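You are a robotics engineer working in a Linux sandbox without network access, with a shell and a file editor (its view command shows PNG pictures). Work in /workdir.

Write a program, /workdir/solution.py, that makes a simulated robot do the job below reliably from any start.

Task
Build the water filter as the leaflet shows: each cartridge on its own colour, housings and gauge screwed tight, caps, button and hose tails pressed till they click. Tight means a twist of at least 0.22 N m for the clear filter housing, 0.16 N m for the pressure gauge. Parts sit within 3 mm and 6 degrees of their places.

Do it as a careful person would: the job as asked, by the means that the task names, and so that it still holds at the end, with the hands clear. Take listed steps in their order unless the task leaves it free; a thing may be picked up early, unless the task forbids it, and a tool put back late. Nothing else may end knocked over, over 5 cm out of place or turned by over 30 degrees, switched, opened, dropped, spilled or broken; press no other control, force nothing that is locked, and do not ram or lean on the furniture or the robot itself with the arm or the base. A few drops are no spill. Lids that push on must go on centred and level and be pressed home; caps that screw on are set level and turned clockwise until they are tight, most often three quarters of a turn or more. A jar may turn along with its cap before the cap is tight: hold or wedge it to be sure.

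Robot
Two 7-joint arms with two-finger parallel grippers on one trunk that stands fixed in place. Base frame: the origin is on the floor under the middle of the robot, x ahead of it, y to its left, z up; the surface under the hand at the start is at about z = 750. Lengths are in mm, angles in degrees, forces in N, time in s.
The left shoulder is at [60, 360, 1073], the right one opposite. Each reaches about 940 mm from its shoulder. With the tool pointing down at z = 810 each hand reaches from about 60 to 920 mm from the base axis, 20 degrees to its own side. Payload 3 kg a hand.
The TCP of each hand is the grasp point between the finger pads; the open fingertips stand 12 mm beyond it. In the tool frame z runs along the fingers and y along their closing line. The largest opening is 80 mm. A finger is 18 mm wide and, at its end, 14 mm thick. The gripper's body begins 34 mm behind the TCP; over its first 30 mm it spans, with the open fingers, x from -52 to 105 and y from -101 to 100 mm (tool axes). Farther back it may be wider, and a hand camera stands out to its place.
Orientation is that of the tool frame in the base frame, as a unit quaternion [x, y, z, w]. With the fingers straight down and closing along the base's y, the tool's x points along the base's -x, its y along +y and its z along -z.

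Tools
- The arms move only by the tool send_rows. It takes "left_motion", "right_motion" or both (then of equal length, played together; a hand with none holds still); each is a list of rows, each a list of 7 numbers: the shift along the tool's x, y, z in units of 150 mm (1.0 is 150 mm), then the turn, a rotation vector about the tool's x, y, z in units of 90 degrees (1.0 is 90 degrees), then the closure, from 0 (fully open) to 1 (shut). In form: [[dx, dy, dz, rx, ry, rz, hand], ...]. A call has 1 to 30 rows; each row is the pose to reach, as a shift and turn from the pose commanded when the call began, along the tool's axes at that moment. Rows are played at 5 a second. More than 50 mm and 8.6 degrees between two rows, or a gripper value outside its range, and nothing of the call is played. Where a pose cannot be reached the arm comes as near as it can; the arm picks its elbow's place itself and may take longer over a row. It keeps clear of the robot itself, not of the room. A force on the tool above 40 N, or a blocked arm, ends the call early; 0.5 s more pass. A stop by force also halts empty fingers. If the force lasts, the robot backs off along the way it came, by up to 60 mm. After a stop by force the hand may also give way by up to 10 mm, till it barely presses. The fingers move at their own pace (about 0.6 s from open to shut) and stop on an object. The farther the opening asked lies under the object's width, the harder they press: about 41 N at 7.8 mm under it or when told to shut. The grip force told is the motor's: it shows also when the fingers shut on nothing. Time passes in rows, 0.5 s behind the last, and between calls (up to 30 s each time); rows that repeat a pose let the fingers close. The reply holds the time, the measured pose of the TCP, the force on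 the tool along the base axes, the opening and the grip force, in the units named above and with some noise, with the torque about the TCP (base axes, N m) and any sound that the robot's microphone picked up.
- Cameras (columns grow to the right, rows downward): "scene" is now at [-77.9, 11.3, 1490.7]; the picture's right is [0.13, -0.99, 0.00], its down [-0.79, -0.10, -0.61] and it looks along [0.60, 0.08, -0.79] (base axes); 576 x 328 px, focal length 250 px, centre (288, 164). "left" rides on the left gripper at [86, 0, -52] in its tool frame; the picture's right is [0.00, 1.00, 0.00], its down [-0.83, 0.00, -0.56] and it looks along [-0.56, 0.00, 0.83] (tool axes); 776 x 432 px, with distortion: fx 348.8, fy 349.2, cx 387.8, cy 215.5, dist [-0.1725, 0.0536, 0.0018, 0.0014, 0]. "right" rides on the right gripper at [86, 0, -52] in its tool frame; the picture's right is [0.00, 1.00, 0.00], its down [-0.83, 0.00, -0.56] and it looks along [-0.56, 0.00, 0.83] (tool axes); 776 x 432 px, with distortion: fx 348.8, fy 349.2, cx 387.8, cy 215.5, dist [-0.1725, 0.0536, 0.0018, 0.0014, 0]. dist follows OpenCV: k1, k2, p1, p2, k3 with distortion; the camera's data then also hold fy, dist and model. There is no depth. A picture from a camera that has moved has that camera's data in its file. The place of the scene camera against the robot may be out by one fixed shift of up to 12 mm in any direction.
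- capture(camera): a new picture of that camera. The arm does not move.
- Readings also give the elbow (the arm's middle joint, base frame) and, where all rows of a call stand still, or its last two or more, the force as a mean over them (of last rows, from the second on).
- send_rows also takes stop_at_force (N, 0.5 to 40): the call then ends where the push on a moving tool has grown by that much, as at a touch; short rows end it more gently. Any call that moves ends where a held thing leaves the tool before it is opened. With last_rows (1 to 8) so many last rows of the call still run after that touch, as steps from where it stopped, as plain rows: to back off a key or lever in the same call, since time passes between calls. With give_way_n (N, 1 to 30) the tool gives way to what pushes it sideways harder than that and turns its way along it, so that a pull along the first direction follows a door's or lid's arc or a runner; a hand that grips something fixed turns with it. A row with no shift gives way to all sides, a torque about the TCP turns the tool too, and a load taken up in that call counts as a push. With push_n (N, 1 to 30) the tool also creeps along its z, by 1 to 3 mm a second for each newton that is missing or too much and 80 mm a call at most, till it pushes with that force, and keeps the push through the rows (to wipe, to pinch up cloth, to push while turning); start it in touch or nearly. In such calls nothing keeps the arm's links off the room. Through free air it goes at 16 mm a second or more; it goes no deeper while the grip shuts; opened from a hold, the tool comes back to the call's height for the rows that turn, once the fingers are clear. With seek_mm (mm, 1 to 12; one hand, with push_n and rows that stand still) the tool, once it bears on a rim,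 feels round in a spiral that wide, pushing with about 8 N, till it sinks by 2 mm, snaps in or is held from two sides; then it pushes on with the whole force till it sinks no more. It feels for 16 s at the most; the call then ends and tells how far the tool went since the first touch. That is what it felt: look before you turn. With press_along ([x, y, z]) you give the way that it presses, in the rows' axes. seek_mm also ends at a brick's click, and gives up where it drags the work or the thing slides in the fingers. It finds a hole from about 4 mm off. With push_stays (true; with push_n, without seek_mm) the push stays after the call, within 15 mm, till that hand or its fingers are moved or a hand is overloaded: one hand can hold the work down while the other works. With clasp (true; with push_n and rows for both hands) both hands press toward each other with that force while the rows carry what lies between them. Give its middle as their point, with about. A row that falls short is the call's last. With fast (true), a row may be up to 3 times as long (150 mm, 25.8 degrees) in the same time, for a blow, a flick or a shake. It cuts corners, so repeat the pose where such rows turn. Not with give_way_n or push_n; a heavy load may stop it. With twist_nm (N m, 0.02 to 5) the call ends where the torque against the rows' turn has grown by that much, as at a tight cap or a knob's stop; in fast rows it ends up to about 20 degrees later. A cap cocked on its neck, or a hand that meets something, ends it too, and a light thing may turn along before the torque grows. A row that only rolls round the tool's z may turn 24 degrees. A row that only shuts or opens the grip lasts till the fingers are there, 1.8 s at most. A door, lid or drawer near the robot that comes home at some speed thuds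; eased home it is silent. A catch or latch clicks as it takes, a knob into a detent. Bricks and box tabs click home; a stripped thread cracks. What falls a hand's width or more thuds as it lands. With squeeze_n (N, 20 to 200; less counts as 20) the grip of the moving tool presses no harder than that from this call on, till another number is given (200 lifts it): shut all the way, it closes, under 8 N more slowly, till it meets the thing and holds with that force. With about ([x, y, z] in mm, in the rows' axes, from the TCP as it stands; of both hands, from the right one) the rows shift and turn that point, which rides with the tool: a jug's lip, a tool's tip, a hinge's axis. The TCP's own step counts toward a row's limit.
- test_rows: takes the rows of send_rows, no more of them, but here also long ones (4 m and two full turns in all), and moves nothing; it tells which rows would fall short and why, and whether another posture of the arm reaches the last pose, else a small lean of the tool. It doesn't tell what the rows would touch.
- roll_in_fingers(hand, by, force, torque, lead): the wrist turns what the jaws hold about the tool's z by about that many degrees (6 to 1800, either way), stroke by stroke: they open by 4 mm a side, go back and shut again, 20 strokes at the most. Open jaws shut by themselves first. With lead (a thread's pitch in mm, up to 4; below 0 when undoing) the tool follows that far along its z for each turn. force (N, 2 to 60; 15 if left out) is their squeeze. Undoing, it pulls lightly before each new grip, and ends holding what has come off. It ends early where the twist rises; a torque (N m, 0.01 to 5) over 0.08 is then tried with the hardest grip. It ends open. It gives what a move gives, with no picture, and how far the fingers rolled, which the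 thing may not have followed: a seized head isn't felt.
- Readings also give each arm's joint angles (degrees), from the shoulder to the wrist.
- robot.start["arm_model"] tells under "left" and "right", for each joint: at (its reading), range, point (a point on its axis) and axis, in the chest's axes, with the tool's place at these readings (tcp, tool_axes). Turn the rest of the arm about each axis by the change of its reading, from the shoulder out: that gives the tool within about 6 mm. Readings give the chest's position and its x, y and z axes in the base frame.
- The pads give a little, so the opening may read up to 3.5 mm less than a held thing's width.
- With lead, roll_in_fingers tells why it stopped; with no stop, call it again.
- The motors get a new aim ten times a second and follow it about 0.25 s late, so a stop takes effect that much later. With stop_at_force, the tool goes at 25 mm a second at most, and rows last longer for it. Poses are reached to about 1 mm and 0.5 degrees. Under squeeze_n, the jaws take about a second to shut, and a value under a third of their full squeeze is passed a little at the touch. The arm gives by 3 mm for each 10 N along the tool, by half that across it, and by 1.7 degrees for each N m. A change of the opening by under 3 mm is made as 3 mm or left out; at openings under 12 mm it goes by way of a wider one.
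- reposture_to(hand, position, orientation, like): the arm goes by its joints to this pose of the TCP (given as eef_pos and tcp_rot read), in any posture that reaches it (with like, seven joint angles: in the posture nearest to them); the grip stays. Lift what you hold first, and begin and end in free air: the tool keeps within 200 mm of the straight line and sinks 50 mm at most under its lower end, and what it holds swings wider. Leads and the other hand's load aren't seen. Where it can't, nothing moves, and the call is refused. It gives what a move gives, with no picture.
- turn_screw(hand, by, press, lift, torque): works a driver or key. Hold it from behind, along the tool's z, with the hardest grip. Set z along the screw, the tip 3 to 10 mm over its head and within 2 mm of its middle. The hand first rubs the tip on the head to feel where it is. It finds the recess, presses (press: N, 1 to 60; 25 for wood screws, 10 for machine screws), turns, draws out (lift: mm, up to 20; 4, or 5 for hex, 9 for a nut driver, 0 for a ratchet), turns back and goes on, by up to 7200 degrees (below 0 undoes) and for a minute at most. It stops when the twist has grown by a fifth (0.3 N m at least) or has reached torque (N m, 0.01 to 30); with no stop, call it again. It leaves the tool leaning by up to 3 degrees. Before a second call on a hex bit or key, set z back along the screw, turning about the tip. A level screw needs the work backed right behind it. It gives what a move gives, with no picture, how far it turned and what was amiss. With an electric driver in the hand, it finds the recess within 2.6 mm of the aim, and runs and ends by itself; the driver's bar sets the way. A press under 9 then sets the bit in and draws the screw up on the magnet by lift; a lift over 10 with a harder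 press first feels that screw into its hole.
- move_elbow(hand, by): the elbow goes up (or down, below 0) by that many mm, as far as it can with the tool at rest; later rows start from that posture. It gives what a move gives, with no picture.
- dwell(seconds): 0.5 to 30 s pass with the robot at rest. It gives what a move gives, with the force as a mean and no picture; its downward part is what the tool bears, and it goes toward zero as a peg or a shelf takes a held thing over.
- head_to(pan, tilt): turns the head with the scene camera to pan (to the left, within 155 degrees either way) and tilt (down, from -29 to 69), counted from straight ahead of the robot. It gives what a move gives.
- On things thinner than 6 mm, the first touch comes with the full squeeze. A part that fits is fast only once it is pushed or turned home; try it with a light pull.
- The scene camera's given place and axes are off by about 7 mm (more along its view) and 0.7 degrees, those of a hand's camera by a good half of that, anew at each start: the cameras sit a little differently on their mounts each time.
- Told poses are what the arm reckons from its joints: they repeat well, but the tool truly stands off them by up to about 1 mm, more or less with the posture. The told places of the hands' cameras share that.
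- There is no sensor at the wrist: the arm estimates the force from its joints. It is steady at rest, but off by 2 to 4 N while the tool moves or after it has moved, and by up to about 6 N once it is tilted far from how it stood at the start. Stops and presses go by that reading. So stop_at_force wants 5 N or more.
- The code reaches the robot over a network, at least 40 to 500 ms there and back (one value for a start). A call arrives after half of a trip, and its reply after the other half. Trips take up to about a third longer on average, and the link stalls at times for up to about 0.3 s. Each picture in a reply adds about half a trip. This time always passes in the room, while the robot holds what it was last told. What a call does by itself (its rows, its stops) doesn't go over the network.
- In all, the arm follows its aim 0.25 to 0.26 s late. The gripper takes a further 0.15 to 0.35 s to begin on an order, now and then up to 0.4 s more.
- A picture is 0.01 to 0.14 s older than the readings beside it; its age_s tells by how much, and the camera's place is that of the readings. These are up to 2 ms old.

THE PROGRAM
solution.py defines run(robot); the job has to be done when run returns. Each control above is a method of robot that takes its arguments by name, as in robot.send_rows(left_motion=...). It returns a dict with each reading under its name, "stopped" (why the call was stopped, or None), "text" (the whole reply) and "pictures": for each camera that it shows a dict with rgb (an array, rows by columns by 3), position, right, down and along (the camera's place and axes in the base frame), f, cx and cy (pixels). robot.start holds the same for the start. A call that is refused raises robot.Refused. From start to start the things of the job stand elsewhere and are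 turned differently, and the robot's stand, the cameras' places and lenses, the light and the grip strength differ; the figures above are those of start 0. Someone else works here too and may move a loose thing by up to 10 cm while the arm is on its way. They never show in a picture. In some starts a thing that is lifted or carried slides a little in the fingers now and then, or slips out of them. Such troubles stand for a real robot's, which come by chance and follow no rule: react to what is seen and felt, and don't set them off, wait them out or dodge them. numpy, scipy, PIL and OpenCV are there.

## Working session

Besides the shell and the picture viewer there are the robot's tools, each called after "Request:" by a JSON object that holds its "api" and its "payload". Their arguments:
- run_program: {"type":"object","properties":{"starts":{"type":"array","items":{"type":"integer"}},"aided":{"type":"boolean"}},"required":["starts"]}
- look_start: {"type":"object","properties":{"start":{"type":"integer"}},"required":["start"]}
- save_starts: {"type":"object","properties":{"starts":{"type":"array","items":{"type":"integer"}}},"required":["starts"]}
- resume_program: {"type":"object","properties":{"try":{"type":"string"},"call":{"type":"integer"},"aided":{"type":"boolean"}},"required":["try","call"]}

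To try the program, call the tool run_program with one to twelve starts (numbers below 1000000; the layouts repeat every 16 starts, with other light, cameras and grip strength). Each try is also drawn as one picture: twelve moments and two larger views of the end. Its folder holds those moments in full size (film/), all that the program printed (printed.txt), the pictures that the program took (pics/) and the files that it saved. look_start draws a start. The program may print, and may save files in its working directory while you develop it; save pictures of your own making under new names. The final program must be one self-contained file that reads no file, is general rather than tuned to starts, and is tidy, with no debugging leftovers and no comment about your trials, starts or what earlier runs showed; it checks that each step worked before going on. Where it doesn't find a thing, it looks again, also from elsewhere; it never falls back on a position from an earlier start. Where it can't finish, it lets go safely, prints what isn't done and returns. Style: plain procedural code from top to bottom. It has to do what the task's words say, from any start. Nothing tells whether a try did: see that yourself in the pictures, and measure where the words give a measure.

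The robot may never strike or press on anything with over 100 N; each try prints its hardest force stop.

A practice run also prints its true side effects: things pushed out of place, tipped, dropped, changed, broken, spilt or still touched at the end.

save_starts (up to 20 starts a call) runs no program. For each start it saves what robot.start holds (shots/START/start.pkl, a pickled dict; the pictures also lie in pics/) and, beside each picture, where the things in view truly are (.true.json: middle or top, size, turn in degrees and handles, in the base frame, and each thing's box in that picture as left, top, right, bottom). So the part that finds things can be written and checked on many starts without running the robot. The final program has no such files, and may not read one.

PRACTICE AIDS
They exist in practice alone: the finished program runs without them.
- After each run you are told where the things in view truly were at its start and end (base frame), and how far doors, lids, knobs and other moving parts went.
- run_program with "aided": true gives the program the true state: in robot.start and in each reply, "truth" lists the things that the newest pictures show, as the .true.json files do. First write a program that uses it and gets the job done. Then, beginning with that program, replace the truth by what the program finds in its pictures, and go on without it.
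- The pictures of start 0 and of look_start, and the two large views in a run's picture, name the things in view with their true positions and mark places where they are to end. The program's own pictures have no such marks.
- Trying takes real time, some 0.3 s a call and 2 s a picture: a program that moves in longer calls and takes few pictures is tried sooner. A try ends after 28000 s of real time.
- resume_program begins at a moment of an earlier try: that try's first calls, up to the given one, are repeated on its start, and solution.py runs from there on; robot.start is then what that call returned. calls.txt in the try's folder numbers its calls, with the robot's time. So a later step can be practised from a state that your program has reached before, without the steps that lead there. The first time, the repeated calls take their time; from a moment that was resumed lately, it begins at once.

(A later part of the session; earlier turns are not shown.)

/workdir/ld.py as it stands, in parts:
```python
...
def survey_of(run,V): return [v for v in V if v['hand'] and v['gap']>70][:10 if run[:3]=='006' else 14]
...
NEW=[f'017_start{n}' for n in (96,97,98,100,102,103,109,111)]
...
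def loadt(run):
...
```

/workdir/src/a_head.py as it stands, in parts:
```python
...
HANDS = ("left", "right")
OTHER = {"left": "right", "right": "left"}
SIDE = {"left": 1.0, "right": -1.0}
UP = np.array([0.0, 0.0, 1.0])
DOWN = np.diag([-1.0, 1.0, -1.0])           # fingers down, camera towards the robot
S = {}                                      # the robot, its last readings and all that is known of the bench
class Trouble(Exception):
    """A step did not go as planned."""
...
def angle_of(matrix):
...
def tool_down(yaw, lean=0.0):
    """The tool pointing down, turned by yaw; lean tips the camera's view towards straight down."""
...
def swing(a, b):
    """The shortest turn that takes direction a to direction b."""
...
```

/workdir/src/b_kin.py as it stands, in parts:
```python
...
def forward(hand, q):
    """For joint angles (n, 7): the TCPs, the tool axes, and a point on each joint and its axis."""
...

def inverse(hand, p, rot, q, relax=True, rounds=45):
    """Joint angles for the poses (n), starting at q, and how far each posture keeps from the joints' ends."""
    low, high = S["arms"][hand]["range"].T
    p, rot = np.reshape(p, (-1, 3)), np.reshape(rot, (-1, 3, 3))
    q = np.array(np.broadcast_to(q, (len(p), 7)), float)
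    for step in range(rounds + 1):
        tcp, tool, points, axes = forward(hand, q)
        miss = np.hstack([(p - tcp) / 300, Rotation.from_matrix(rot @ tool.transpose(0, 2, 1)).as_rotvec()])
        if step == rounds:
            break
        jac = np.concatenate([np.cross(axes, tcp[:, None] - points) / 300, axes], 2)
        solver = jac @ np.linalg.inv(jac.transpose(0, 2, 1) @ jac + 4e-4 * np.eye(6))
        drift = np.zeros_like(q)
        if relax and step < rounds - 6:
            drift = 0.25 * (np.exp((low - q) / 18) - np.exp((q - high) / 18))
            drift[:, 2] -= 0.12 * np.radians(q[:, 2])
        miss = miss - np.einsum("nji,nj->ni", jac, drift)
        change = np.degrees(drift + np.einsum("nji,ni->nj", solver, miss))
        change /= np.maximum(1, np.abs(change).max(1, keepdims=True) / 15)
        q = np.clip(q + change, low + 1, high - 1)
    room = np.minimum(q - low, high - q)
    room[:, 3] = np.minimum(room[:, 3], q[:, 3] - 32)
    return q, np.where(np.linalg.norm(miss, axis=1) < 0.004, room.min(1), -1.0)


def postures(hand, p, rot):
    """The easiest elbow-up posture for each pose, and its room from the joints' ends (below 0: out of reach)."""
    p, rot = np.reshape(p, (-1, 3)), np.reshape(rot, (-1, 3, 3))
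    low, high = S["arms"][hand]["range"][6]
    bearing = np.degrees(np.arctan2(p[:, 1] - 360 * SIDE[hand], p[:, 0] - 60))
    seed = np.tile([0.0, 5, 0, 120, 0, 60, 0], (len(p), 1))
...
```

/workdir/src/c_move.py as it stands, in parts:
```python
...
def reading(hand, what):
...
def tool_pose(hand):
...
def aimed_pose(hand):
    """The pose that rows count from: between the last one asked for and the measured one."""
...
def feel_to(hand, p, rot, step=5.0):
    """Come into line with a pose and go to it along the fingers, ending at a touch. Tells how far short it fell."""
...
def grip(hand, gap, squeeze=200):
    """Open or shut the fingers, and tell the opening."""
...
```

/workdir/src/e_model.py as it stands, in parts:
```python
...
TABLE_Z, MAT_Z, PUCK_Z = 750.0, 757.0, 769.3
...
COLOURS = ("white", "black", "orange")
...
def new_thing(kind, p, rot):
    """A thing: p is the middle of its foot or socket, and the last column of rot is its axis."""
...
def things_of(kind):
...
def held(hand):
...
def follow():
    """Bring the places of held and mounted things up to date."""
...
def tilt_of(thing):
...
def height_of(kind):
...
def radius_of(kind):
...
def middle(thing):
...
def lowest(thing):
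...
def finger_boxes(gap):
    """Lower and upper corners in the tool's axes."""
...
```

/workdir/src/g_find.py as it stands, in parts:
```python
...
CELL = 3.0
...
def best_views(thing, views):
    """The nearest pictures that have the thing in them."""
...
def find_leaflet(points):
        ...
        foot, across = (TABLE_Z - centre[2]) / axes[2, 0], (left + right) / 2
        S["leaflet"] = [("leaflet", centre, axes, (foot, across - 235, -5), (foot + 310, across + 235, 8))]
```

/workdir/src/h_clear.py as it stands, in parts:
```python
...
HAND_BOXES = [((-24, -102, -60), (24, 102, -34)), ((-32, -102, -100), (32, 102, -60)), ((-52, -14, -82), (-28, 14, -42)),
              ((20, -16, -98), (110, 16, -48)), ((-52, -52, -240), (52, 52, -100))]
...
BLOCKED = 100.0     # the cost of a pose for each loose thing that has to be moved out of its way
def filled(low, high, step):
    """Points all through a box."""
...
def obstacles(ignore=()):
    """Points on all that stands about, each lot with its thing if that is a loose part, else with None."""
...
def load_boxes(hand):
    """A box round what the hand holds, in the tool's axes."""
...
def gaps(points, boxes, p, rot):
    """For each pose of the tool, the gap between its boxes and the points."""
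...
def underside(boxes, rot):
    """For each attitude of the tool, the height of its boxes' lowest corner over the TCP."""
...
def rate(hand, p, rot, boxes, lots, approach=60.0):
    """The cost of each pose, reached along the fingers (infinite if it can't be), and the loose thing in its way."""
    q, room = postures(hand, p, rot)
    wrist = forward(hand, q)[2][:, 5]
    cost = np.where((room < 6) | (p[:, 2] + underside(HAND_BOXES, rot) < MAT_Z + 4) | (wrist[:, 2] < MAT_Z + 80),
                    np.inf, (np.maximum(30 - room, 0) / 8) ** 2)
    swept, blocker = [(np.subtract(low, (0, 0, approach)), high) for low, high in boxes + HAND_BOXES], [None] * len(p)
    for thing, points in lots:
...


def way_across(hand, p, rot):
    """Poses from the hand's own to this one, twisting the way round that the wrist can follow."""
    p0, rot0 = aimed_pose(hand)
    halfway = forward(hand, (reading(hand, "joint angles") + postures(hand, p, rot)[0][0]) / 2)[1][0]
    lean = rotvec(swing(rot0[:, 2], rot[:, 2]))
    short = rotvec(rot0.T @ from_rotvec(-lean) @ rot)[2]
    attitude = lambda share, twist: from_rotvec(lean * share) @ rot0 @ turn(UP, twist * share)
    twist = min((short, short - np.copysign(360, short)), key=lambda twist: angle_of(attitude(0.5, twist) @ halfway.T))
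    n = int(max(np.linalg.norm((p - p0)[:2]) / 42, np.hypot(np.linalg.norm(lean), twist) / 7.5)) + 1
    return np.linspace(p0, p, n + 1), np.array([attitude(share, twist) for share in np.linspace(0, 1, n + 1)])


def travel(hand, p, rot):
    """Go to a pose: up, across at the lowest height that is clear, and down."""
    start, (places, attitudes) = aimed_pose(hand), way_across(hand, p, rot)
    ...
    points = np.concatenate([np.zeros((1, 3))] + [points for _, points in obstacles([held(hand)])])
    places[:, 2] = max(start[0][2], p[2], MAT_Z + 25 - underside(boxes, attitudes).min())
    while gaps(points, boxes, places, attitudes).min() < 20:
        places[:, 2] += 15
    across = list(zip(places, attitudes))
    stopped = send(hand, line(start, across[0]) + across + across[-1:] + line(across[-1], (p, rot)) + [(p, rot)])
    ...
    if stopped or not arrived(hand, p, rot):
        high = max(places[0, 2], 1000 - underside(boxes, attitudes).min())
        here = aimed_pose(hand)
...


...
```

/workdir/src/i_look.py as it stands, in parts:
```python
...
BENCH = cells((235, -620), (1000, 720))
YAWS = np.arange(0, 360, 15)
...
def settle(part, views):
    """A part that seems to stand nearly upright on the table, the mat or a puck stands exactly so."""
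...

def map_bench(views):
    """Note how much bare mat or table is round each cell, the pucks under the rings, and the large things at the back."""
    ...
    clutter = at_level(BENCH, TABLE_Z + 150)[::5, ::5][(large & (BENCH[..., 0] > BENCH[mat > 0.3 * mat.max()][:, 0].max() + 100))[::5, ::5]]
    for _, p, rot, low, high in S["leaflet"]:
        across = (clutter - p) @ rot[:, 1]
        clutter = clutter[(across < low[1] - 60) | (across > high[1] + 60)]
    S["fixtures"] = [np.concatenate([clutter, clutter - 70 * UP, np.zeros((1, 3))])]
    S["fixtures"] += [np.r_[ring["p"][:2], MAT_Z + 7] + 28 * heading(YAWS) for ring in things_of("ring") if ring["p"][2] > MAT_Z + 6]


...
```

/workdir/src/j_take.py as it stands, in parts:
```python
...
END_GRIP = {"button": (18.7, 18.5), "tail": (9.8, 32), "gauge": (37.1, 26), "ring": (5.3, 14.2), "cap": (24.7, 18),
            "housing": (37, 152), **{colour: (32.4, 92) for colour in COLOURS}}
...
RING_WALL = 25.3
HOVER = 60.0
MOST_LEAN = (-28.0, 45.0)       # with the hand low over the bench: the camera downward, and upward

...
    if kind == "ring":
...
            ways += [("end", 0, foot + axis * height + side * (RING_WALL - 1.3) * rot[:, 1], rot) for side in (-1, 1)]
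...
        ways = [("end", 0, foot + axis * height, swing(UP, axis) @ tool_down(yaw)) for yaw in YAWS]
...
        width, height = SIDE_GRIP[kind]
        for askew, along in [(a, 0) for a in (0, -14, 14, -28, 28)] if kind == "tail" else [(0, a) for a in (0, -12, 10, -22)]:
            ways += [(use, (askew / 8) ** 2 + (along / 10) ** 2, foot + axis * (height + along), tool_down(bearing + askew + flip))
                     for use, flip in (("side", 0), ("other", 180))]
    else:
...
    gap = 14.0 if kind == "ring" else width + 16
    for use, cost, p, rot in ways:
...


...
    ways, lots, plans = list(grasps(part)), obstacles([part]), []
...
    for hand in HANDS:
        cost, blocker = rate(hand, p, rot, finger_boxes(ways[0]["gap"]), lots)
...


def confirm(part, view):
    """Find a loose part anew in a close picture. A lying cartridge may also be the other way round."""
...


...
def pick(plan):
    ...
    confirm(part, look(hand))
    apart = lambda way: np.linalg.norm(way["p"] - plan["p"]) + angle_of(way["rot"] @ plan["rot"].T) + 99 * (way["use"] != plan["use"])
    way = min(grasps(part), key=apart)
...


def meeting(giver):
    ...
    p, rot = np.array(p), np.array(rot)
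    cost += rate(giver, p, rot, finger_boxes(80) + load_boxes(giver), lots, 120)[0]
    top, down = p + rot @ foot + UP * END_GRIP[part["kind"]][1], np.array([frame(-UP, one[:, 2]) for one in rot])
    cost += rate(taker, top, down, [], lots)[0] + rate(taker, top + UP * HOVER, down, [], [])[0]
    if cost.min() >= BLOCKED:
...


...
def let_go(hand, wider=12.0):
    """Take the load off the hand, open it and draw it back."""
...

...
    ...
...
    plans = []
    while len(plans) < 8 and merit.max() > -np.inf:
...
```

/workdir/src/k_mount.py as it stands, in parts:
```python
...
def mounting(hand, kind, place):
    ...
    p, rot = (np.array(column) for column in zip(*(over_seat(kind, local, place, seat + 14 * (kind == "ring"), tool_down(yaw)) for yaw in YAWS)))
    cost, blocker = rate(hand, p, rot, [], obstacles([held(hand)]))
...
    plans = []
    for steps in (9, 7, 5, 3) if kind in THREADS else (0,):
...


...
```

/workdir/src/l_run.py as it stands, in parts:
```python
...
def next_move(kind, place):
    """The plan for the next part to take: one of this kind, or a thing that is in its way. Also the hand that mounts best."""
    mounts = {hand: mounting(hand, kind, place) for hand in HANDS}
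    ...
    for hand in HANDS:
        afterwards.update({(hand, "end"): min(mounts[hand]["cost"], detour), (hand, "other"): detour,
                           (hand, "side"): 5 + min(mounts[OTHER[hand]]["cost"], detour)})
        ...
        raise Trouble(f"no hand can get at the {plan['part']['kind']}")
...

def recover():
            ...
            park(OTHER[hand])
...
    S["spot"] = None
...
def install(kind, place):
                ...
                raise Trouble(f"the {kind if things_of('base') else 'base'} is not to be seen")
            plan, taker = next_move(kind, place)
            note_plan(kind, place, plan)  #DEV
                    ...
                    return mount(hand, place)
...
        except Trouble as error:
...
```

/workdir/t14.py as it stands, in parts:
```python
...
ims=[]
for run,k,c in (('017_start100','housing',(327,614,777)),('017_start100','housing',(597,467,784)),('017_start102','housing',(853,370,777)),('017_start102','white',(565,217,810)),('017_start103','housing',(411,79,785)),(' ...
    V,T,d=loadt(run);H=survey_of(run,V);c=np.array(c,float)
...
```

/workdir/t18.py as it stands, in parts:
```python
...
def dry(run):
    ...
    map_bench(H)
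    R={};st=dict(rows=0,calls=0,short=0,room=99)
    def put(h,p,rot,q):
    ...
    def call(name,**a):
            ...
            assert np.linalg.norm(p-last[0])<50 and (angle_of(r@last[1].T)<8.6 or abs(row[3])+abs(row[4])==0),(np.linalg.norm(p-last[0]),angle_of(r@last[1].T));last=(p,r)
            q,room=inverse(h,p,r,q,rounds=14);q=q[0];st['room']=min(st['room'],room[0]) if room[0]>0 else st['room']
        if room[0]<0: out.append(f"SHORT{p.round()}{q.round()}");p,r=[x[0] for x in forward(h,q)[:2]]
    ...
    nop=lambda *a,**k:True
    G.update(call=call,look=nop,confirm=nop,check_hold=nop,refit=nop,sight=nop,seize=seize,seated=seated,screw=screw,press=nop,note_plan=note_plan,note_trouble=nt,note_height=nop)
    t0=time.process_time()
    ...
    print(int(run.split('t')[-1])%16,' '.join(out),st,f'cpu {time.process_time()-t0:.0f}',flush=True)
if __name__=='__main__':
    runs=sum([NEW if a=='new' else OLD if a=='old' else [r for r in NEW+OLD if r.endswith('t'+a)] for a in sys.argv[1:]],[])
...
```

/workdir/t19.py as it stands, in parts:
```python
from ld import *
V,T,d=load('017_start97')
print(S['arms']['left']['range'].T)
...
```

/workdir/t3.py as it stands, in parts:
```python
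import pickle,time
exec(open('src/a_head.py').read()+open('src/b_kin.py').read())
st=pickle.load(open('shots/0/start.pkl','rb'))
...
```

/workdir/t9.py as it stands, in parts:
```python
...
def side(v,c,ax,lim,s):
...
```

```bash
cd /workdir; python3 - <<'E'
def sub(f,a,b):
    s=open(f).read(); assert s.count(a)>=1,(f,a); open(f,'w').write(s.replace(a,b,1))
f='src/j_take.py'
sub(f,'''def set_down(hand, taker):
    """Put the held part on a free spot that the taker reaches: as upright as can be, or lying if held from the side."""''','''def set_down(hand, for_both=False):
    """Put the held part on a free spot: as upright as can be, or lying if it is held from the side."""''')
sub(f,'''    merit[(free < 15) | (np.minimum(*(postures(one, spots + 60 * UP, np.tile(DOWN, (len(spots), 1, 1)))[1] for one in (hand, taker))) < 15)] = -np.inf
''','''    merit[(free < 15) | ~within_reach(hand, spots)] = -np.inf
    merit -= 200 * for_both * ~within_reach(OTHER[hand], spots)
''')
sub(f,'''def set_down(''','''def within_reach(hand, spots):
    """Whether the hand works with ease at these spots on the bench."""
    return np.abs(np.hypot(spots[:, 0] - 60, spots[:, 1] - 360 * SIDE[hand]) - 510) < 230


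def set_down(''')
f='src/l_run.py'
sub(f,'''. Also the hand that mounts best."""''','''."""''')
sub(f,'''    return plan, best if plan["part"]["kind"] == kind else None''','''    return plan''')
sub(f,'plan, taker = next_move','plan = next_move')
sub(f,'set_down(hand, taker or hand)','set_down(hand, for_both=plan["part"]["kind"] == kind)')
sub(f,'set_down(hand, hand)','set_down(hand)');sub(f,'set_down(hand, hand)','set_down(hand)')
sub('t18.py','look=nop','look=lambda h:follow()')
sub('t18.py','''q,room=inverse(h,p,r,q,rounds=14);''','''
            if st['rows']%2 and row is not a[h+'_motion'][-1]: continue
            q,room=inverse(h,p,r,q,rounds=10);''')
E
sed -i 's/;last=(p,r)\n            $//' t18.py; time python3 t18.py 96 97 98 100 102 103 109 111 2>&1 | tail -20
```

```text
1 button:Le3 tail:Ls6 tail:Rs18 gauge:Re5 J stroke135 ring:Re6 ring:Re6 ring:Re6 white:Le1 J black:Le0 orange:Le1 cap:Re1 J cap:Re1 cap:Lo32* J cap:Le0 housing:Ls9 stroke135 housing:Ls10 stroke135 housing:Lo36* TROUBLE(there is no room to set the housing down) {'rows': 1827, 'calls': 187, 'short': 0, 'room': np.float64(5.7213128943770215)} cpu 29
0 housing:Rs11* SHORT[352. 371. 845.][  69.   98.    3.    7.   -3.   97. -187.] SHORT[ 311.  291. 1120.][  68.   49.    2.   36.   -2.  116. -187.] J SHORT[454. -90. 920.][-75.  98.  56. 154. -53. -10. -72.] J button:Le6 SHORT[387. 320. 836.][-31.  -4.  41. 168.  11.  15. 118.] tail:Ls6 tail:Rs11 gauge:Ro48* gauge:Re8 stroke75 ring:Re6 ring:Re6 ring:Re9 SHORT[ 418. -262.  844.][  39.    0.  -24.  161.    0.   18. -208.] J SHORT[ 418. -262.  844.][  95.    1.  -80.  161.    2.   19. -208.] TROUBLE(the right hand does not get to [ 418. -262.  844.]) white:Le6 black:Le0 orange:Le0 cap:Re1 J cap:Re1 cap:Re1 housing:Le4 J stroke135 housing:Ls10 stroke135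 housing:Rs11 stroke135 {'rows': 2135, 'calls': 208, 'short': 0, 'room': np.float64(1.0)} cpu 33
2 button:Le8 tail:Rs8 J tail:Rs12 SHORT[415.  -0. 920.][-49.  98.  53. 146. -65. -32. -61.] SHORT[ 413.    1. 1122.][-54.  73.  87. 159. -32. -32. -55.] J gauge:Le9 stroke135 ring:Re7 J ring:Re6 ring:Re10 SHORT[ 410. -309.  844.][-10.  -2.  19. 164.   2.  18. 118.] J SHORT[ 410. -309.  844.][-43.  -3.  53. 164.   8.  18. 118.] TROUBLE(the right hand does not get to [ 410. -309.  844.]) white:Le1 J black:Le0 orange:Le0 cap:Re1 J cap:Re1 cap:Ro36* cap:Re1 housing:Rs11 stroke135 housing:Ls12 stroke135 housing:Ls10 J stroke135 {'rows': 1942, 'calls': 197, 'short': 0, 'room': np.float64(1.6246025444968666)} cpu 31
4 button:Le8 SHORT[336. 375. 828.][-56. -14.  69. 173.  51.  17.  98.] J SHORT[336. 375. 828.][-54. -14.  67. 173.  49.  17.  99.] TROUBLE(the left hand does not get to [336. 375. 828.]) tail:Ls15 orange:Re0* tail:Rs14 gauge:Le5 stroke135 ring:Re7 J ring:Re6 ring:Re8 SHORT[ 422. -206.  844.][ 39.   3. -16. 158.   2.  20. 118.] J SHORT[ 422. -206.  844.][  9.   3.  13. 158.  -2.  20. 118.] TROUBLE(the right hand does not get to [ 422. -206.  844.]) white:Ls9 J housing:Ls3* J black:Ls21 orange:Re0 cap:Re0 cap:Re0 cap:Re0 housing:Re4 stroke135 housing:Ls13 J stroke135 housing:Rs13 stroke135 {'rows': 2161, 'calls': 212, 'short': 0, 'room': np.float64(1.0)} cpu 32
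6 button:Lo33* button:Re1 J tail:Ls11 J SHORT[571.  90. 960.][-57.  98.  64. 137. -58. -32. -58.] SHORT[ 568.   84. 1125.][-59.  76.  84. 145. -34. -32. -53.] J white:Le2* SHORT[ 300. -520. 1120.][163.  69.  32.   7.  49. 124. 118.] SHORT[-612. -406. 1243.][163.  69.  26.   7.  56. 124. 118.] J tail:Ls9 gauge:Re5 stroke135 ring:Le11 SHORT[ 548. -226.  844.][ 53.  98.   8.   7.  -8. 110.  47.] SHORT[ 446. -159. 1120.][ 54.  47.  -1.  40.  -1. 128.  47.] J ring:Re7 ring:Re6 white:Le1 J black:Le0 orange:Le0 cap:Le0 cap:Re1 J cap:Re1 housing:Le4 stroke135 housing:Rs14 J stroke135 TROUBLE(no hand can get at the housing) {'rows': 1947, 'calls': 198, 'short': 0, 'room': np.float64(4.868537925191099)} cpu 34
7 housing:Ls10* button:Lo43* button:Re3 J SHORT[487. -33. 847.][ -72.  -58.  106.  124.   69.   61. -208.] J tail:Rs31 SHORT[420.  -0. 920.][-49.  98.  53. 144. -69. -32. -57.] SHORT[ 418.    0. 1123.][-54.  74.  86. 158. -34. -32. -53.] J TROUBLE(no hand can get at the tail) gauge:Le4 stroke135 ring:Re7 J ring:Re6 ring:Re10 SHORT[ 419. -313.  844.][ -7.  -1.  14. 163.   1.  18. 118.] J SHORT[ 419. -313.  844.][-40.  -2.  48. 163.   4.  18. 118.] TROUBLE(the right hand does not get to [ 419. -313.  844.]) white:Le1 J black:Le0 orange:Le0 cap:Re1 J cap:Re1 cap:Re4 housing:Re3 stroke135 housing:Ls13 J stroke135 housing:Ls17 J stroke135 {'rows': 1942, 'calls': 195, 'short': 0, 'room': np.float64(1.680124241092301)} cpu 35
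13 button:Le4 tail:Ls11 housing:Ro16* TROUBLE(there is no room to set the housing down) gauge:Re7 SHORT[ 412. -229.  843.][  36.    1.  -15.  161.    1.   19. -208.] J SHORT[ 412. -229.  843.][  63.    1.  -42.  161.    2.   19. -208.] TROUBLE(the right hand does not get to [ 412. -229.  843.]) ring:Re6 ring:Re8 SHORT[ 460. -361.  844.][ 12.   4. -12. 156.   2.  20. 118.] ring:Le12 white:Re5 J black:Ls7 J orange:Le3 cap:Le1 cap:Re1 J cap:Re2 housing:Rs11 stroke135 housing:Ls15 stroke135 no-housing {'rows': 1724, 'calls': 170, 'short': 0, 'room': np.float64(1.0369246613171867)} cpu 27
15 button:Re1 tail:Rs9 housing:Rs9* J SHORT[420.  -0. 960.][-50.  93.  64. 155. -39. -32. -73.] SHORT[ 411.    7. 1112.][-53.  69.  87. 159. -29. -32. -50.] J housing:Le2* tail:Ls7 gauge:Re6 stroke135 ring:Re6 ring:Re6 ring:Re10 SHORT[ 411. -405.  844.][-28.  -2.  21. 165.   3.  18. 118.] J SHORT[ 411. -405.  844.][-55.  -3.  49. 164.   8.  18. 118.] TROUBLE(the right hand does not get to [ 411. -405.  844.]) white:Re0 black:Le1 J orange:Le0 cap:Re1 J cap:Re1 cap:Le5 J housing:Le3 stroke135 housing:Le3 stroke135 housing:Ls10 stroke135 {'rows': 1932, 'calls': 195, 'short': 0, 'room': np.float64(1.1616115974550638)} cpu 29
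real	2m21.674s
user	4m30.844s
sys	0m0.768s
```

```bash
cd /workdir; python3 - <<'E'
def sub(f,a,b):
    s=open(f).read(); assert s.count(a)>=1,(f,a); open(f,'w').write(s.replace(a,b,1))
f='src/b_kin.py'
sub(f,'''def inverse(hand, p, rot, q, relax=True, rounds=45):
    """Joint angles for the poses (n), starting at q, and how far each posture keeps from the joints' ends."""''','''def inverse(hand, p, rot, q, rounds=32):
    """Joint angles for the poses (n), starting at q, and how awkward each posture is (infinite: out of reach)."""''')
sub(f,'if relax and step','if step')
sub(f,'''    return q, np.where(np.linalg.norm(miss, axis=1) < 0.004, room.min(1), -1.0)''','''    awkward = ((np.maximum(30 - room, 0) / 8) ** 2).sum(1) + (q[:, 2] / 15) ** 2
    return q, np.where((np.linalg.norm(miss, axis=1) < 0.004) & (room.min(1) > 4), awkward, np.inf)''')
sub(f,''', and its room from the joints' ends (below 0: out of reach)."""''',''', and how awkward it is."""''')
f='src/h_clear.py'
sub(f,'''    q, room = postures(hand, p, rot)
    wrist = forward(hand, q)[2][:, 5]
    cost = np.where((room < 6) | (p[:, 2] + underside(HAND_BOXES, rot) < MAT_Z + 4) | (wrist[:, 2] < MAT_Z + 80),
                    np.inf, (np.maximum(30 - room, 0) / 8) ** 2)
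''','''    q, awkward = postures(hand, np.concatenate([p, p - approach * rot[:, :, 2]]), np.concatenate([rot, rot]))
    wrist, cost = forward(hand, q[:len(p)])[2][:, 5], awkward.reshape(2, -1).max(0)
    cost[(p[:, 2] + underside(HAND_BOXES, rot) < MAT_Z + 4) | (wrist[:, 2] < MAT_Z + 80)] = np.inf
''')
s=open(f).read();a=s.index('def way_across');b=s.index('def travel')
s=s[:a]+'''def way_across(hand, p, rot):
    """Poses from the hand's own to this one, as the joints would go."""
    ends = reading(hand, "joint angles"), postures(hand, p, rot)[0][0]
    places, attitudes, _, _ = forward(hand, np.linspace(*ends, 21))
    longest = max(np.linalg.norm(np.diff(places, axis=0), axis=1).max() / 40,
                  angle_of(attitudes[1:] @ attitudes[:-1].transpose(0, 2, 1)).max() / 7)
    places, attitudes, _, _ = forward(hand, np.linspace(*ends, int(20 * longest) + 2))
    (places[0], attitudes[0]), places[-1], attitudes[-1] = aimed_pose(hand), p, rot
    return places, attitudes


'''+s[b:]
open(f,'w').write(s)
sub('src/j_take.py','rate(taker, top, down, [], lots)[0] + rate(taker, top + UP * HOVER, down, [], [])[0]','rate(taker, top, down, [], lots)[0]')
sub('src/j_take.py','load_boxes(giver), lots, 120)','load_boxes(giver), lots, 110)')
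sub('src/k_mount.py','''[], obstacles([held(hand)]))
    cost += rate(hand, p + UP * (clear - seat), rot, [], [])[0]
''','''[], obstacles([held(hand)]), clear - seat)
''')
sub('t18.py',"st['room']=min(st['room'],room[0]) if room[0]>0 else st['room']","ok=np.linalg.norm(forward(h,q)[0][0]-p)<3 and angle_of(forward(h,q)[1][0]@r.T)<2;room=np.array([1 if ok else -1])")
sub('t18.py',"short=0,room=99","")
E
time python3 t18.py 96 97 98 100 102 103 109 111 2>&1 | tail -20
```

```text
1 button:Le3 tail:Ls6 tail:Rs18 gauge:Re5 stroke135 ring:Re6 ring:Re6 ring:Re7 white:Le1 black:Le0 orange:Le1 cap:Re1 cap:Re1 cap:Lo33* cap:Le0 housing:Ls9 stroke135 housing:Ls10 stroke135 housing:Lo37* TROUBLE(there is no room to set the housing down) {'rows': 2075, 'calls': 200} cpu 36
0 housing:Rs12* SHORT[352. 371. 845.][  69.   98.    3.    7.   -3.   97. -187.] SHORT[ 311.  291. 1120.][  68.   59.    2.   18.   -2.  125. -187.] J button:Re7 tail:Rs6 tail:Ls12 gauge:Ro51* gauge:Re9 stroke75 ring:Re6 ring:Re6 ring:Re10 white:Le6 black:Le0 orange:Le0 cap:Re1 cap:Re1 cap:Re2 housing:Le4 stroke135 housing:Ls10 stroke135 housing:Rs11 stroke135 {'rows': 2300, 'calls': 218} cpu 37
2 button:Le9 tail:Ls9 tail:Rs11 gauge:Le9 stroke135 ring:Re7 ring:Re6 ring:Le11 white:Le0 black:Le0 orange:Le0 cap:Re1 cap:Re1 cap:Ro37* cap:Re2 housing:Rs11 stroke135 housing:Ls13 stroke135 housing:Ls10 stroke135 {'rows': 2155, 'calls': 205} cpu 29
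4 button:Re9 SHORT[336. 375. 828.][69. 98.  0.  7. -0. 94. 69.] SHORT[ 308.  303. 1120.][ 70.  48.  -0.  37.   0. 113.  69.] J orange:Re0* tail:Ls16 gauge:Re1* tail:Rs19 gauge:Re5 stroke135 ring:Re6 ring:Re6 ring:Re9 white:Ls9 housing:Ls9* black:Ls21 orange:Re0 cap:Re0 cap:Re0 cap:Re0 housing:Re4 stroke135 housing:Rs13 stroke135 housing:Ls14 stroke135 {'rows': 2633, 'calls': 245} cpu 34
6 button:Lo34* button:Re1 tail:Ls11 white:Le2* tail:Ls9 gauge:Le5 stroke135 ring:Le10 ring:Re7 ring:Re6 white:Le1 black:Le0 orange:Le0 cap:Le0 cap:Re1 cap:Re1 housing:Le4 stroke135 housing:Rs14 stroke135 TROUBLE(no hand can get at the housing) {'rows': 2086, 'calls': 198} cpu 28
7 housing:Ls11* button:Lo43* button:Le3 tail:Rs32 TROUBLE(no hand can get at the tail) gauge:Le4 stroke135 ring:Re7 J ring:Re6 ring:Le11 white:Le0 black:Le0 orange:Le0 cap:Re1 cap:Re2 cap:Re4 housing:Re4 stroke135 housing:Ls19 stroke135 housing:Ls20 stroke135 {'rows': 2178, 'calls': 202} cpu 29
13 button:Le4 tail:Rs12 housing:Ro18* TROUBLE(there is no room to set the housing down) gauge:Le8 stroke135 ring:Re7 ring:Re8 ring:Le12 J white:Re5 black:Ls7 orange:Le3 cap:Le1 cap:Re1 cap:Re1 housing:Rs11 stroke135 housing:Ls15 stroke135 no-housing {'rows': 2092, 'calls': 188} cpu 23
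15 button:Re1 tail:Ls10 housing:Rs8* housing:Le2* tail:Ls8 gauge:Re7 stroke135 ring:Re6 ring:Re6 ring:Re12 white:Re0 black:Le1 J orange:Le0 cap:Re1 cap:Re1 cap:Le5 housing:Le3 stroke135 housing:Le3 stroke135 housing:Ls11 stroke135 {'rows': 2129, 'calls': 203} cpu 26
real	2m17.696s
user	4m20.989s
sys	0m1.233s
```

```bash
cd /workdir; python3 - <<'E'
def sub(f,a,b):
    s=open(f).read(); assert s.count(a)>=1,(f,a); open(f,'w').write(s.replace(a,b,1))
f='src/h_clear.py'
sub(f,'''    places[:, 2] = max(start[0][2], p[2], MAT_Z + 25 - underside(boxes, attitudes).min())
    while gaps(points, boxes, places, attitudes).min() < 20:
        places[:, 2] += 15
''','''    level = MAT_Z + 20 - underside(boxes, attitudes)
    while True:
        places[:, 2] = np.maximum(places[:, 2], level)
        if gaps(points, boxes, places, attitudes).min() > 18:
            break
        level = places[:, 2].min() + 15
''')
sub(f,'high = max(places[0, 2], 1000 - underside(boxes, attitudes).min())','high = max(places[:, 2].min(), 980 - underside(boxes, attitudes).min())')
sub(f,'up, across at the lowest height that is clear, and down','up as far as is needed to be clear of all things, across, and down')
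E
cat > t20.py <<'E'
from ld import *
def prep(run):
    V,T,d=loadt(run);H=survey_of(run,V)
    for t in S['things']: t['on']=None
    S.update(base=things_of('base')[0],busy='left',clicked=False,spot=None,fixtures=[])
    for t in S['things']:
        if t['kind']!='pin': settle(t,best_views(t,H))
    map_bench(H)
def why(part):
    ways=list(grasps(part));p=np.array([w['p'] for w in ways]);rot=np.array([w['rot'] for w in ways])
    print(part['kind'],middle(part),part['rot'][:,2],[w['use'][0] for w in ways])
    for h in HANDS: print(h,postures(h,p,rot)[1].round(),postures(h,p,rot)[0][:,6].round())
    sw=[(np.subtract(lo,(0,0,60)),hi) for lo,hi in finger_boxes(ways[0]['gap'])+HAND_BOXES]
    for t,pts in obstacles([part]):
        g=gaps(pts,sw,p,rot)
        if g.min()<10: print('  ',t['kind'] if t else None,pts.mean(0).round(),g.round())
if __name__=='__main__':
    prep('017_start102');why(max(things_of('housing'),key=lambda t:t['p'][0]));print(S['room'].max())
    prep('017_start103');[why(t) for t in things_of('tail')]
    prep('017_start97');[why(t) for t in things_of('housing')];print(S['room'].max())
    prep('017_start109');[why(t) for t in things_of('housing')];print(S['room'].max())
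E
python3 t20.py
```

```text
housing [853.31 371.91 777.76] [-0.75 -0.66  0.01] ['s', 'o', 's', 'o', 's', 'o', 's', 'o']
left [ 3.  3. 11. 11.  1.  1. inf inf] [-139.   40. -140.   40. -139.   41. -140.   40.]
right [inf inf inf inf inf inf inf inf] [-178.    1. -178.    1. -178.    2. -178.    1.]
   black [803. 291. 802.] [22.  0. 30.  0. 12.  0. 30.  0.]
   None [918.  49. 887.] [0. 0. 0. 0. 0. 0. 3. 3.]
95.0
tail [417.64 214.31 764.87] [-0.09 -0.98 -0.17] ['s', 'o', 's', 'o', 's', 'o', 's', 'o', 's', 'o']
left [3. 3. 3. 3. 3. 3. 3. 3. 3. 6.] [ -74.   85.  -88.   79.  -60.   91. -102.   70.  -46.   98.]
right [ 5.  0.  1.  0. 11.  0.  0.  0.  9.  0.] [-192.  -26. -184.  -12. -200.  -40. -174.    2.  108.  -54.]
   orange [502. 294. 809.] [25. 25. 24. 29.  7.  7.  0. 30.  0.  0.]
   housing [395. 392. 783.] [ 2. 30. 13. 30.  0. 30. 30. 30.  3. 30.]
   housing [410.  79. 784.] [22.  9. 23.  7. 26. 16. 22.  7. 30. 30.]
   white [540. 197. 809.] [ 5.  5.  6.  6.  4.  4.  2.  2. 24. 24.]
   None [397. 222. 763.] [0. 0. 0. 0. 0. 0. 1. 1. 0. 0.]
tail [359.74 256.16 765.06] [-0.99 -0.08 -0.14] ['s', 'o', 's', 'o', 's', 'o', 's', 'o', 's', 'o']
left [8. 8. 7. 8. 8. 8. 7. 8. 8. 8.] [-151.   22. -159.    9. -140.   36. -165.   -5. -128.   48.]
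right [0. 0. 0. 0. 0. 0. 0. 0. 0. 0.] [-121.   58. -107.   71. -135.   45.  -93.   83. -148.   31.]
   housing [395. 392. 783.] [ 0.  0.  0.  0.  6.  6.  0.  0. 13. 17.]
   housing [410.  79. 784.] [ 3.  3.  6.  6.  3.  3. 19. 19. 10. 10.]
   None [397. 222. 763.] [12. 12. 19. 19.  8.  8. 25. 25.  8.  8.]
housing [468.46 345.77 784.36] [-0.74 -0.66  0.09] ['s', 'o', 's', 'o', 's', 'o', 's', 'o']
left [1. 1. 1. 1. 2. 2. 1. 1.] [-135.   43. -136.   42. -134.   44. -137.   41.]
right [inf inf inf inf inf inf inf inf] [-162.   18. -162.   18. -161.   18. -162.   18.]
   housing [581. 326. 785.] [0. 0. 0. 0. 4. 4. 0. 0.]
housing [580.84 325.82 784.51] [ 0.97  0.24 -0.01] ['s', 'o', 's', 'o', 's', 'o', 's', 'o']
left [0. 0. 0. 0. 0. 0. 0. 0.] [  17. -160.   18. -159.   17. -160.   18. -159.]
right [inf inf inf inf inf inf inf inf] [  39. -141.   39. -141.   39. -141.   40. -140.]
   housing [468. 346. 784.] [19. 19.  9.  9. 27. 27.  4.  4.]
   white [570. 194. 809.] [11. 11.  8.  8. 18. 18.  8.  8.]
housing [684.63 318.45 784.87] [ 0.17  0.99 -0.01] ['s', 'o', 's', 'o', 's', 'o', 's', 'o']
left [0. 0. 0. 0. 0. 0. 0. 0.] [ 80. -96.  80. -95.  79. -97.  81. -94.]
right [inf inf inf inf inf inf inf inf] [ -33. -208.  -33. -208.  -33. -208.  -34. -208.]
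   black [700. 193. 809.] [10. 30.  4. 30. 16. 30.  4. 30.]
   housing [581. 326. 785.] [0. 0. 0. 0. 0. 0. 0. 0.]
96.13489
housing [519.18 206.38 785.41] [-0.81 -0.59  0.02] ['s', 'o', 's', 'o', 's', 'o', 's', 'o']
left [0. 0. 0. 0. 0. 0. 0. 0.] [-124.   54. -126.   53. -123.   55. -127.   52.]
right [0. 0. 0. 0. 0. 0. 0. 0.] [-163.   15. -164.   15. -163.   15. -164.   14.]
   None [531. 172. 764.] [ 5.  5.  8.  8.  5.  5. 17. 17.]
housing [345.72 104.02 785.05] [ 0.98  0.17 -0.  ] ['s', 'o', 's', 'o', 's', 'o', 's', 'o']
left [3. 3. 3. 3. 2. 2. 4. 4.] [  50. -128.   51. -127.   49. -129.   52. -125.]
right [0. 0. 0. 0. 0. 0. 0. 0.] [  47. -131.   48. -130.   47. -132.   49. -129.]
   white [398. 217. 809.] [18. 18. 30. 30.  8.  8. 30. 30.]
housing [309.88 285.7  785.43] [-0.8  0.6 -0. ] ['s', 'o', 's', 'o', 's', 'o', 's', 'o']
left [inf inf inf inf inf inf inf inf] [-163.  -21. -166.  -20. -158.  -21. -168.  -19.]
right [0. 2. 0. 2. 0. 2. 0. 1.] [-74.  97. -75.  96. -73.  98. -76.  96.]
   white [398. 217. 809.] [ 0. 30.  0. 30.  0. 30.  0. 25.]
137.5907
```

```bash
cd /workdir; python3 - <<'E'
def sub(f,a,b):
    s=open(f).read(); assert s.count(a)>=1,(f,a); open(f,'w').write(s.replace(a,b,1))
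f='src/j_take.py'
s=open(f).read();a=s.index('def grasps');b=s.index('def confirm')
s=s[:a]+'''def grasps(part):
    """The ways to take a part. From the "end" it can be mounted, from the "side" handed over, else only moved."""
    kind, foot, axis, tilt = part["kind"], part["p"], part["rot"][:, 2], tilt_of(part)
    bearing, (width, height), ways = np.degrees(np.arctan2(axis[1], axis[0])), END_GRIP[kind], []
    if kind == "ring":
        for rot in (swing(UP, axis) @ tool_down(yaw) for yaw in YAWS):
            ways += [("end", 0, width, foot + axis * height + side * (RING_WALL - 1.3) * rot[:, 1], rot) for side in (-1, 1)]
    elif tilt < 9:
        ways = [("end", 0, width, foot + axis * height, swing(UP, axis) @ tool_down(yaw)) for yaw in YAWS]
    elif tilt > 50 and kind in SIDE_GRIP:
        across, heights = SIDE_GRIP[kind]
        for askew in (0, -14, 14, -28, 28) if kind == "tail" else (0,):
            for flip in (0, 180):
                rot = tool_down(bearing + askew + flip)
                ways += [("other" if flip else "side", (askew / 8) ** 2 + n, across, foot + axis * s, rot) for n, s in enumerate(heights)]
                ways += [("other", (askew / 8) ** 2 + 5, width, foot + axis * 29, rot)] * (kind == "tail")
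    else:
        for flip, lean in ((180, max(-tilt, MOST_LEAN[0])), (0, min(tilt, MOST_LEAN[1]))):
            for askew in (0, -18, 18):
                for share in (1, 0.6):
                    rot = tool_down(bearing + flip + askew, lean * share)
                    ways.append(("other", (askew / 8) ** 2 + max(tilt - abs(lean) * share, 0) / 6, width,
                                 foot + axis * (height - 8.5) - rot[:, 2] * 8.5, rot))
    for use, cost, width, p, rot in ways:
        gap = 14.0 if kind == "ring" else width + 15
        too_low = 0 if kind == "ring" else max(lowest(part) + 2.5 - p[2] - underside(finger_boxes(gap), rot[None])[0], 0)
        yield dict(part=part, use=use, cost=cost, p=p + UP * too_low, rot=rot, width=width, gap=gap)


def best_grasp(part, afterwards):
    """The cheapest way to take a part, given the cost of what must follow for each hand and kind of grip."""
    every, lots, plans = list(grasps(part)), obstacles([part]), []
    for width, gap in {(way["width"], way["gap"]) for way in every}:
        ways = [way for way in every if way["width"] == width]
        p, rot = (np.array([way[key] for way in ways]) for key in ("p", "rot"))
        for hand in HANDS:
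            cost, blocker = rate(hand, p, rot, finger_boxes(gap) + finger_boxes(width), lots)
            cost += 1.0 * (hand != S["busy"]) + angle_of(rot @ DOWN.T) / 120 + np.maximum(-SIDE[hand] * p[:, 1], 0) / 60
            plans += [dict(way, hand=hand, blocker=thing, cost=way["cost"] + more + afterwards.get((hand, way["use"]), 0))
                      for way, more, thing in zip(ways, cost, blocker)]
    return min(plans, key=lambda plan: plan["cost"])


'''+s[b:]
a=s.index('def set_down')
s=s[:a]+'''def ground(points):
    """The level of the bench under these points, and how much of it is bare round them."""
    cell = np.clip(np.round((points[..., :2] - BENCH[0, 0]) / CELL).astype(int), 0, np.subtract(BENCH.shape[:2], 1))
    return S["floor"][cell[..., 0], cell[..., 1]], S["room"][cell[..., 0], cell[..., 1]]


def set_down(hand, for_both=False):
    """Put the held part on a free spot: as upright as can be, or lying if it is held from the side."""
    part = held(hand)
    kind, (foot, axes), lots = part["kind"], part["local"], obstacles([part])
    slant, half = np.degrees(np.arctan2(-axes[0, 2], -axes[2, 2])), height_of(kind) / 2
    lying = kind in SIDE_GRIP and abs(slant) > 60
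    rot = np.array([tool_down(yaw, 0 if lying else np.clip(-slant, *MOST_LEAN)) for yaw in YAWS])
    rot = rot[(rot @ axes)[:, 0, 2] > -0.3] if lying else rot[::2]
    under = lowest(new_thing(kind, rot[0] @ foot, rot[0] @ axes))
    boxes = finger_boxes(reading(hand, "opening") + 12) + load_boxes(hand)
    spots = np.dstack([BENCH, S["floor"]])[::5, ::5][S["room"][::5, ::5] > radius_of(kind) + 10]
    free = cKDTree(np.concatenate([points for _, points in lots])[:, :2]).query(spots[:, :2])[0] - radius_of(kind)
    merit = np.minimum(free, 110) - 0.12 * np.linalg.norm(spots - tool_pose(hand)[0], axis=1)
    merit -= 200 * for_both * ~within_reach(OTHER[hand], spots)
    merit[(free < 15) | ~within_reach(hand, spots)] = -np.inf
    plans = []
    while len(plans) < 6 and merit.max() > -np.inf:
        spot = spots[merit.argmax()]
        p = spot - (rot @ (foot + axes[:, 2] * half)) * (1, 1, 0) + UP * (0.7 - under)
        level, room = ground(spot + np.multiply.outer((-half, half), rot @ axes[:, 2]))
        cost = np.where(((level == spot[2]) & (room > 15)).all(0), angle_of(rot @ tool_pose(hand)[1].T) / 120, np.inf)
        if cost.min() < np.inf:
            cost += rate(hand, p, rot, boxes, lots)[0]
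        if cost.min() < BLOCKED:
            plans.append((cost.min() - merit.max() / 8, p[cost.argmin()], rot[cost.argmin()]))
        merit[np.linalg.norm(spots - spot, axis=1) < 40] = -np.inf
    if not plans:
        raise Trouble(f"there is no room to set the {kind} down")
    _, p, rot = min(plans, key=lambda plan: plan[0])
    travel(hand, p - rot[:, 2] * 25, rot)
    feel_to(hand, p, rot, step=3)
    let_go(hand)
    if not lying and tilt_of(part) < 45:
        part.update(p=np.r_[middle(part)[:2], p[2] - 0.7 + under], rot=np.eye(3))
'''
s=s.replace('''SIDE_GRIP = {"tail": (17.1, 8), "housing": (53, 80), **{colour: (31.6, 45) for colour in COLOURS}}''','''SIDE_GRIP = {"tail": (17.1, (8,)), "housing": (53, (80, 95, 65, 110, 50, 35)), **{colour: (31.6, (45, 58, 32, 20)) for colour in COLOURS}}''')
s=s.replace('''99 * (way["use"] != plan["use"])''','''99 * (way["width"] != plan["width"] or way["use"] != plan["use"])''')
open(f,'w').write(s)
sub('src/l_run.py','(hand, "other"): detour,','(hand, "other"): detour + 10,')
sub('src/i_look.py','''    for _, p, rot, low, high in S["leaflet"]:
        across = (clutter - p) @ rot[:, 1]
        clutter = clutter[(across < low[1] - 60) | (across > high[1] + 60)]
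''','''    for _, p, rot, low, high in S["leaflet"]:
        across = (clutter - p) @ rot[:, 1]
        clutter = clutter[(across < low[1] - 60) | (across > high[1] + 60)]
        under = p + filled((low[0] + 40, low[1], 0), (low[0] + 40, high[1], 0), 3) @ rot.T
        across = (under[ground(under)[1] == 0] - p) @ rot[:, 1]
''')
s=open('src/i_look.py').read()
s=s.replace('''        under = p + filled((low[0] + 40, low[1], 0), (low[0] + 40, high[1], 0), 3) @ rot.T
        across = (under[ground(under)[1] == 0] - p) @ rot[:, 1]
''','''        under = p + filled((low[0] + 40, low[1], 0), (low[0] + 40, high[1], 0), 3) @ rot.T
        across = (under[wood[cell_of(under)] == 0] - p) @ rot[:, 1]
        if len(across) > 100:
            low[1], high[1] = across.min() - 5, across.max() + 5
''').replace('def map_bench(','''def cell_of(points):
    """The indices of the bench's cells under these points."""
    cell = np.clip(np.round((points[..., :2] - BENCH[0, 0]) / CELL).astype(int), 0, np.subtract(BENCH.shape[:2], 1))
    return cell[..., 0], cell[..., 1]


def map_bench(''')
open('src/i_look.py','w').write(s)
s=open(f).read();a=s.index('def ground');b=s.index('def set_down');s=s[:a]+s[b:]
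s=s.replace('''        level, room = ground(spot + np.multiply.outer((-half, half), rot @ axes[:, 2]))
        cost = np.where(((level == spot[2]) & (room > 15)).all(0), angle_of(rot @ tool_pose(hand)[1].T) / 120, np.inf)
''','''        ends = cell_of(spot + np.multiply.outer((-half, half), rot @ axes[:, 2]))
        flat = ((S["floor"][ends] == spot[2]) & (S["room"][ends] > 15)).all(0)
        cost = np.where(flat, angle_of(rot @ tool_pose(hand)[1].T) / 120, np.inf)
''')
open(f,'w').write(s)
sub('src/g_find.py','(foot, across - 235, -5), (foot + 310, across + 235, 8))','[foot, across - 250, -5], [foot + 310, across + 250, 8])')
E
python3 - <<'E'
import sys;sys.path.insert(0,'/workdir')
from t20 import *
for r in NEW:
    prep(r);print(r,S['leaflet'][0][3][1],S['leaflet'][0][4][1],S['leaflet'][0][4][1]-S['leaflet'][0][3][1],len(S['fixtures'][0]))
E
time python3 t18.py 97 102 103 109 51 53 56 57 58 59 60 62 2>&1 | tail -20
```

```text
017_start96 -217.60913616349637 229.51661233949758 447.12574850299393 1123
017_start97 -242.44543126915136 204.68031723384266 447.12574850299404 1
017_start98 -223.05617944809657 224.06956905489739 447.12574850299393 1041
017_start100 -247.26637856461693 196.86535796232928 444.1317365269462 1201
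017_start102 -227.4286677083301 216.70306881861603 444.13173652694616 1
017_start103 -279.9757265151017 170.1440339639403 450.11976047904204 907
017_start109 -218.23397488442 228.89177361857406 447.12574850299404 1127
017_start111 -245.6052051576041 198.52653136934202 444.13173652694616 971
1 button:Le3 tail:Ls6 tail:Rs18 gauge:Re5 stroke135 ring:Re6 ring:Re6 ring:Re7 white:Le1 black:Le0 orange:Le1 cap:Re1 cap:Re1 cap:Lo43* cap:Le0 housing:Ls9 stroke135 housing:Ls10 stroke135 housing:Rs19 stroke135 {'rows': 2122, 'calls': 206} cpu 33
6 button:Lo44* button:Re1 tail:Ls11 white:Le2* tail:Ls9 gauge:Le5 stroke135 ring:Le10 ring:Re7 ring:Re6 white:Le1 black:Le0 orange:Le0 cap:Le0 cap:Re1 cap:Re1 housing:Le4 stroke135 housing:Rs14 stroke135 housing:Ls14 SHORT[571.   0. 951.][163.  62.  64.   7.  93.  36. 118.] SHORT[-738.  207. 1524.][163.  61.  51.   7. 105.  37. 118.] J stroke135 {'rows': 2160, 'calls': 211} cpu 35
7 housing:Ls7* button:Lo53* button:Le3 tail:Rs31 tail:Lo83* tail:Ls12 gauge:Re3 stroke135 ring:Re6 ring:Re7 ring:Le12 white:Le0 black:Le0 orange:Le0 cap:Re1 cap:Re2 cap:Re4 housing:Re4 stroke135 housing:Ls19 stroke135 housing:Ls20 stroke135 {'rows': 2299, 'calls': 222} cpu 47
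13 button:Le4 tail:Rs12 housing:Rs10* tail:Rs19 gauge:Le7 stroke135 ring:Re7 ring:Re9 ring:Le13 white:Re5 black:Ls7 J orange:Le3 cap:Le1 cap:Re1 cap:Re3 housing:Le4 stroke135 housing:Rs12 J stroke135 housing:Ls14 stroke135 {'rows': 2454, 'calls': 225} cpu 49
5 button:Le0 tail:Rs11 tail:Ro54* tail:Rs7 gauge:Le6 stroke135 ring:Re7 J ring:Re8 ring:Le12 white:Le2 black:Le0 orange:Re6 cap:Re0 cap:Le3 TROUBLE(no hand can get at the cap) housing:Ls14 stroke135 housing:Ls20 stroke135 housing:Rs15 stroke135 {'rows': 2140, 'calls': 204} cpu 38
3 button:Re12 tail:Rs22 orange:Le1* tail:Lo48* tail:Rs7 gauge:Le6 stroke135 ring:Re8 J ring:Re6 ring:Re11 white:Le1 black:Le0 orange:Le0 cap:Re1 cap:Re1 cap:Le4 housing:Ls10 stroke135 housing:Ls10 stroke135 housing:Ls21 stroke135 {'rows': 2225, 'calls': 215} cpu 42
9 white:Re5* button:Re4 housing:Le1* tail:Ls9 orange:Re5* tail:Rs22 gauge:Le6 stroke135 ring:Re7 ring:Re6 ring:Re9 white:Re0 black:Le1 orange:Re1 cap:Re0 cap:Re0 cap:Ro43* cap:Re1 housing:Le4 stroke135 housing:Ls17 stroke135 housing:Ls24 stroke135 {'rows': 2271, 'calls': 225} cpu 36
8 button:Le1 tail:Rs17 white:Le2* tail:Ls6 black:Le1* gauge:Le9 stroke135 ring:Re7 ring:Re6 ring:Re11 white:Le1 J black:Le0 orange:Le8 cap:Re1 cap:Re4 cap:Lo45* cap:Le2 housing:Ls10 stroke135 housing:Ls10 stroke135 housing:Rs13 stroke135 {'rows': 2313, 'calls': 224} cpu 36
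10 button:Le3 tail:Ls12 tail:Rs11 gauge:Re6 stroke135 ring:Re7 ring:Re6 ring:Re6 white:Ls8 black:Le1 orange:Le0 cap:Le0 cap:Re1 cap:Ro42* cap:Re0 housing:Rs27 stroke135 housing:Ls9 stroke135 housing:Ls10 stroke135 {'rows': 2158, 'calls': 211} cpu 29
11 button:Le3 tail:Ls21 tail:Lo61* tail:Rs21 gauge:Le4 stroke135 ring:Re7 ring:Re6 ring:Re11 white:Re2 black:Le1 orange:Le0 cap:Re1 cap:Re0 cap:Le4 housing:Ls10 stroke135 housing:Rs13 stroke135 housing:Ls15 stroke135 {'rows': 2082, 'calls': 202} cpu 28
14 button:Le0 tail:Rs9 J tail:Ls17 gauge:Re21 stroke135 ring:Re6 ring:Re8 ring:Le11 white:Le3 black:Le0 orange:Re5 J cap:Re0 cap:Le4 J cap:Lo58* cap:Le2 housing:Ls12 stroke135 housing:Ls14 stroke135 housing:Rs15 stroke135 {'rows': 2096, 'calls': 209} cpu 27
12 housing:Ls6* button:Lo55* button:Re6 tail:Rs11 orange:Le1* tail:Ls23 gauge:Le8 stroke135 ring:Re7 ring:Re6 ring:Re11 white:Le1 black:Le0 orange:Le0 cap:Re1 cap:Re4 cap:Le4 housing:Re5 stroke135 housing:Rs10 stroke135 housing:Ls10 stroke135 {'rows': 2337, 'calls': 223} cpu 30
real	3m52.171s
user	7m31.824s
sys	0m3.134s
```

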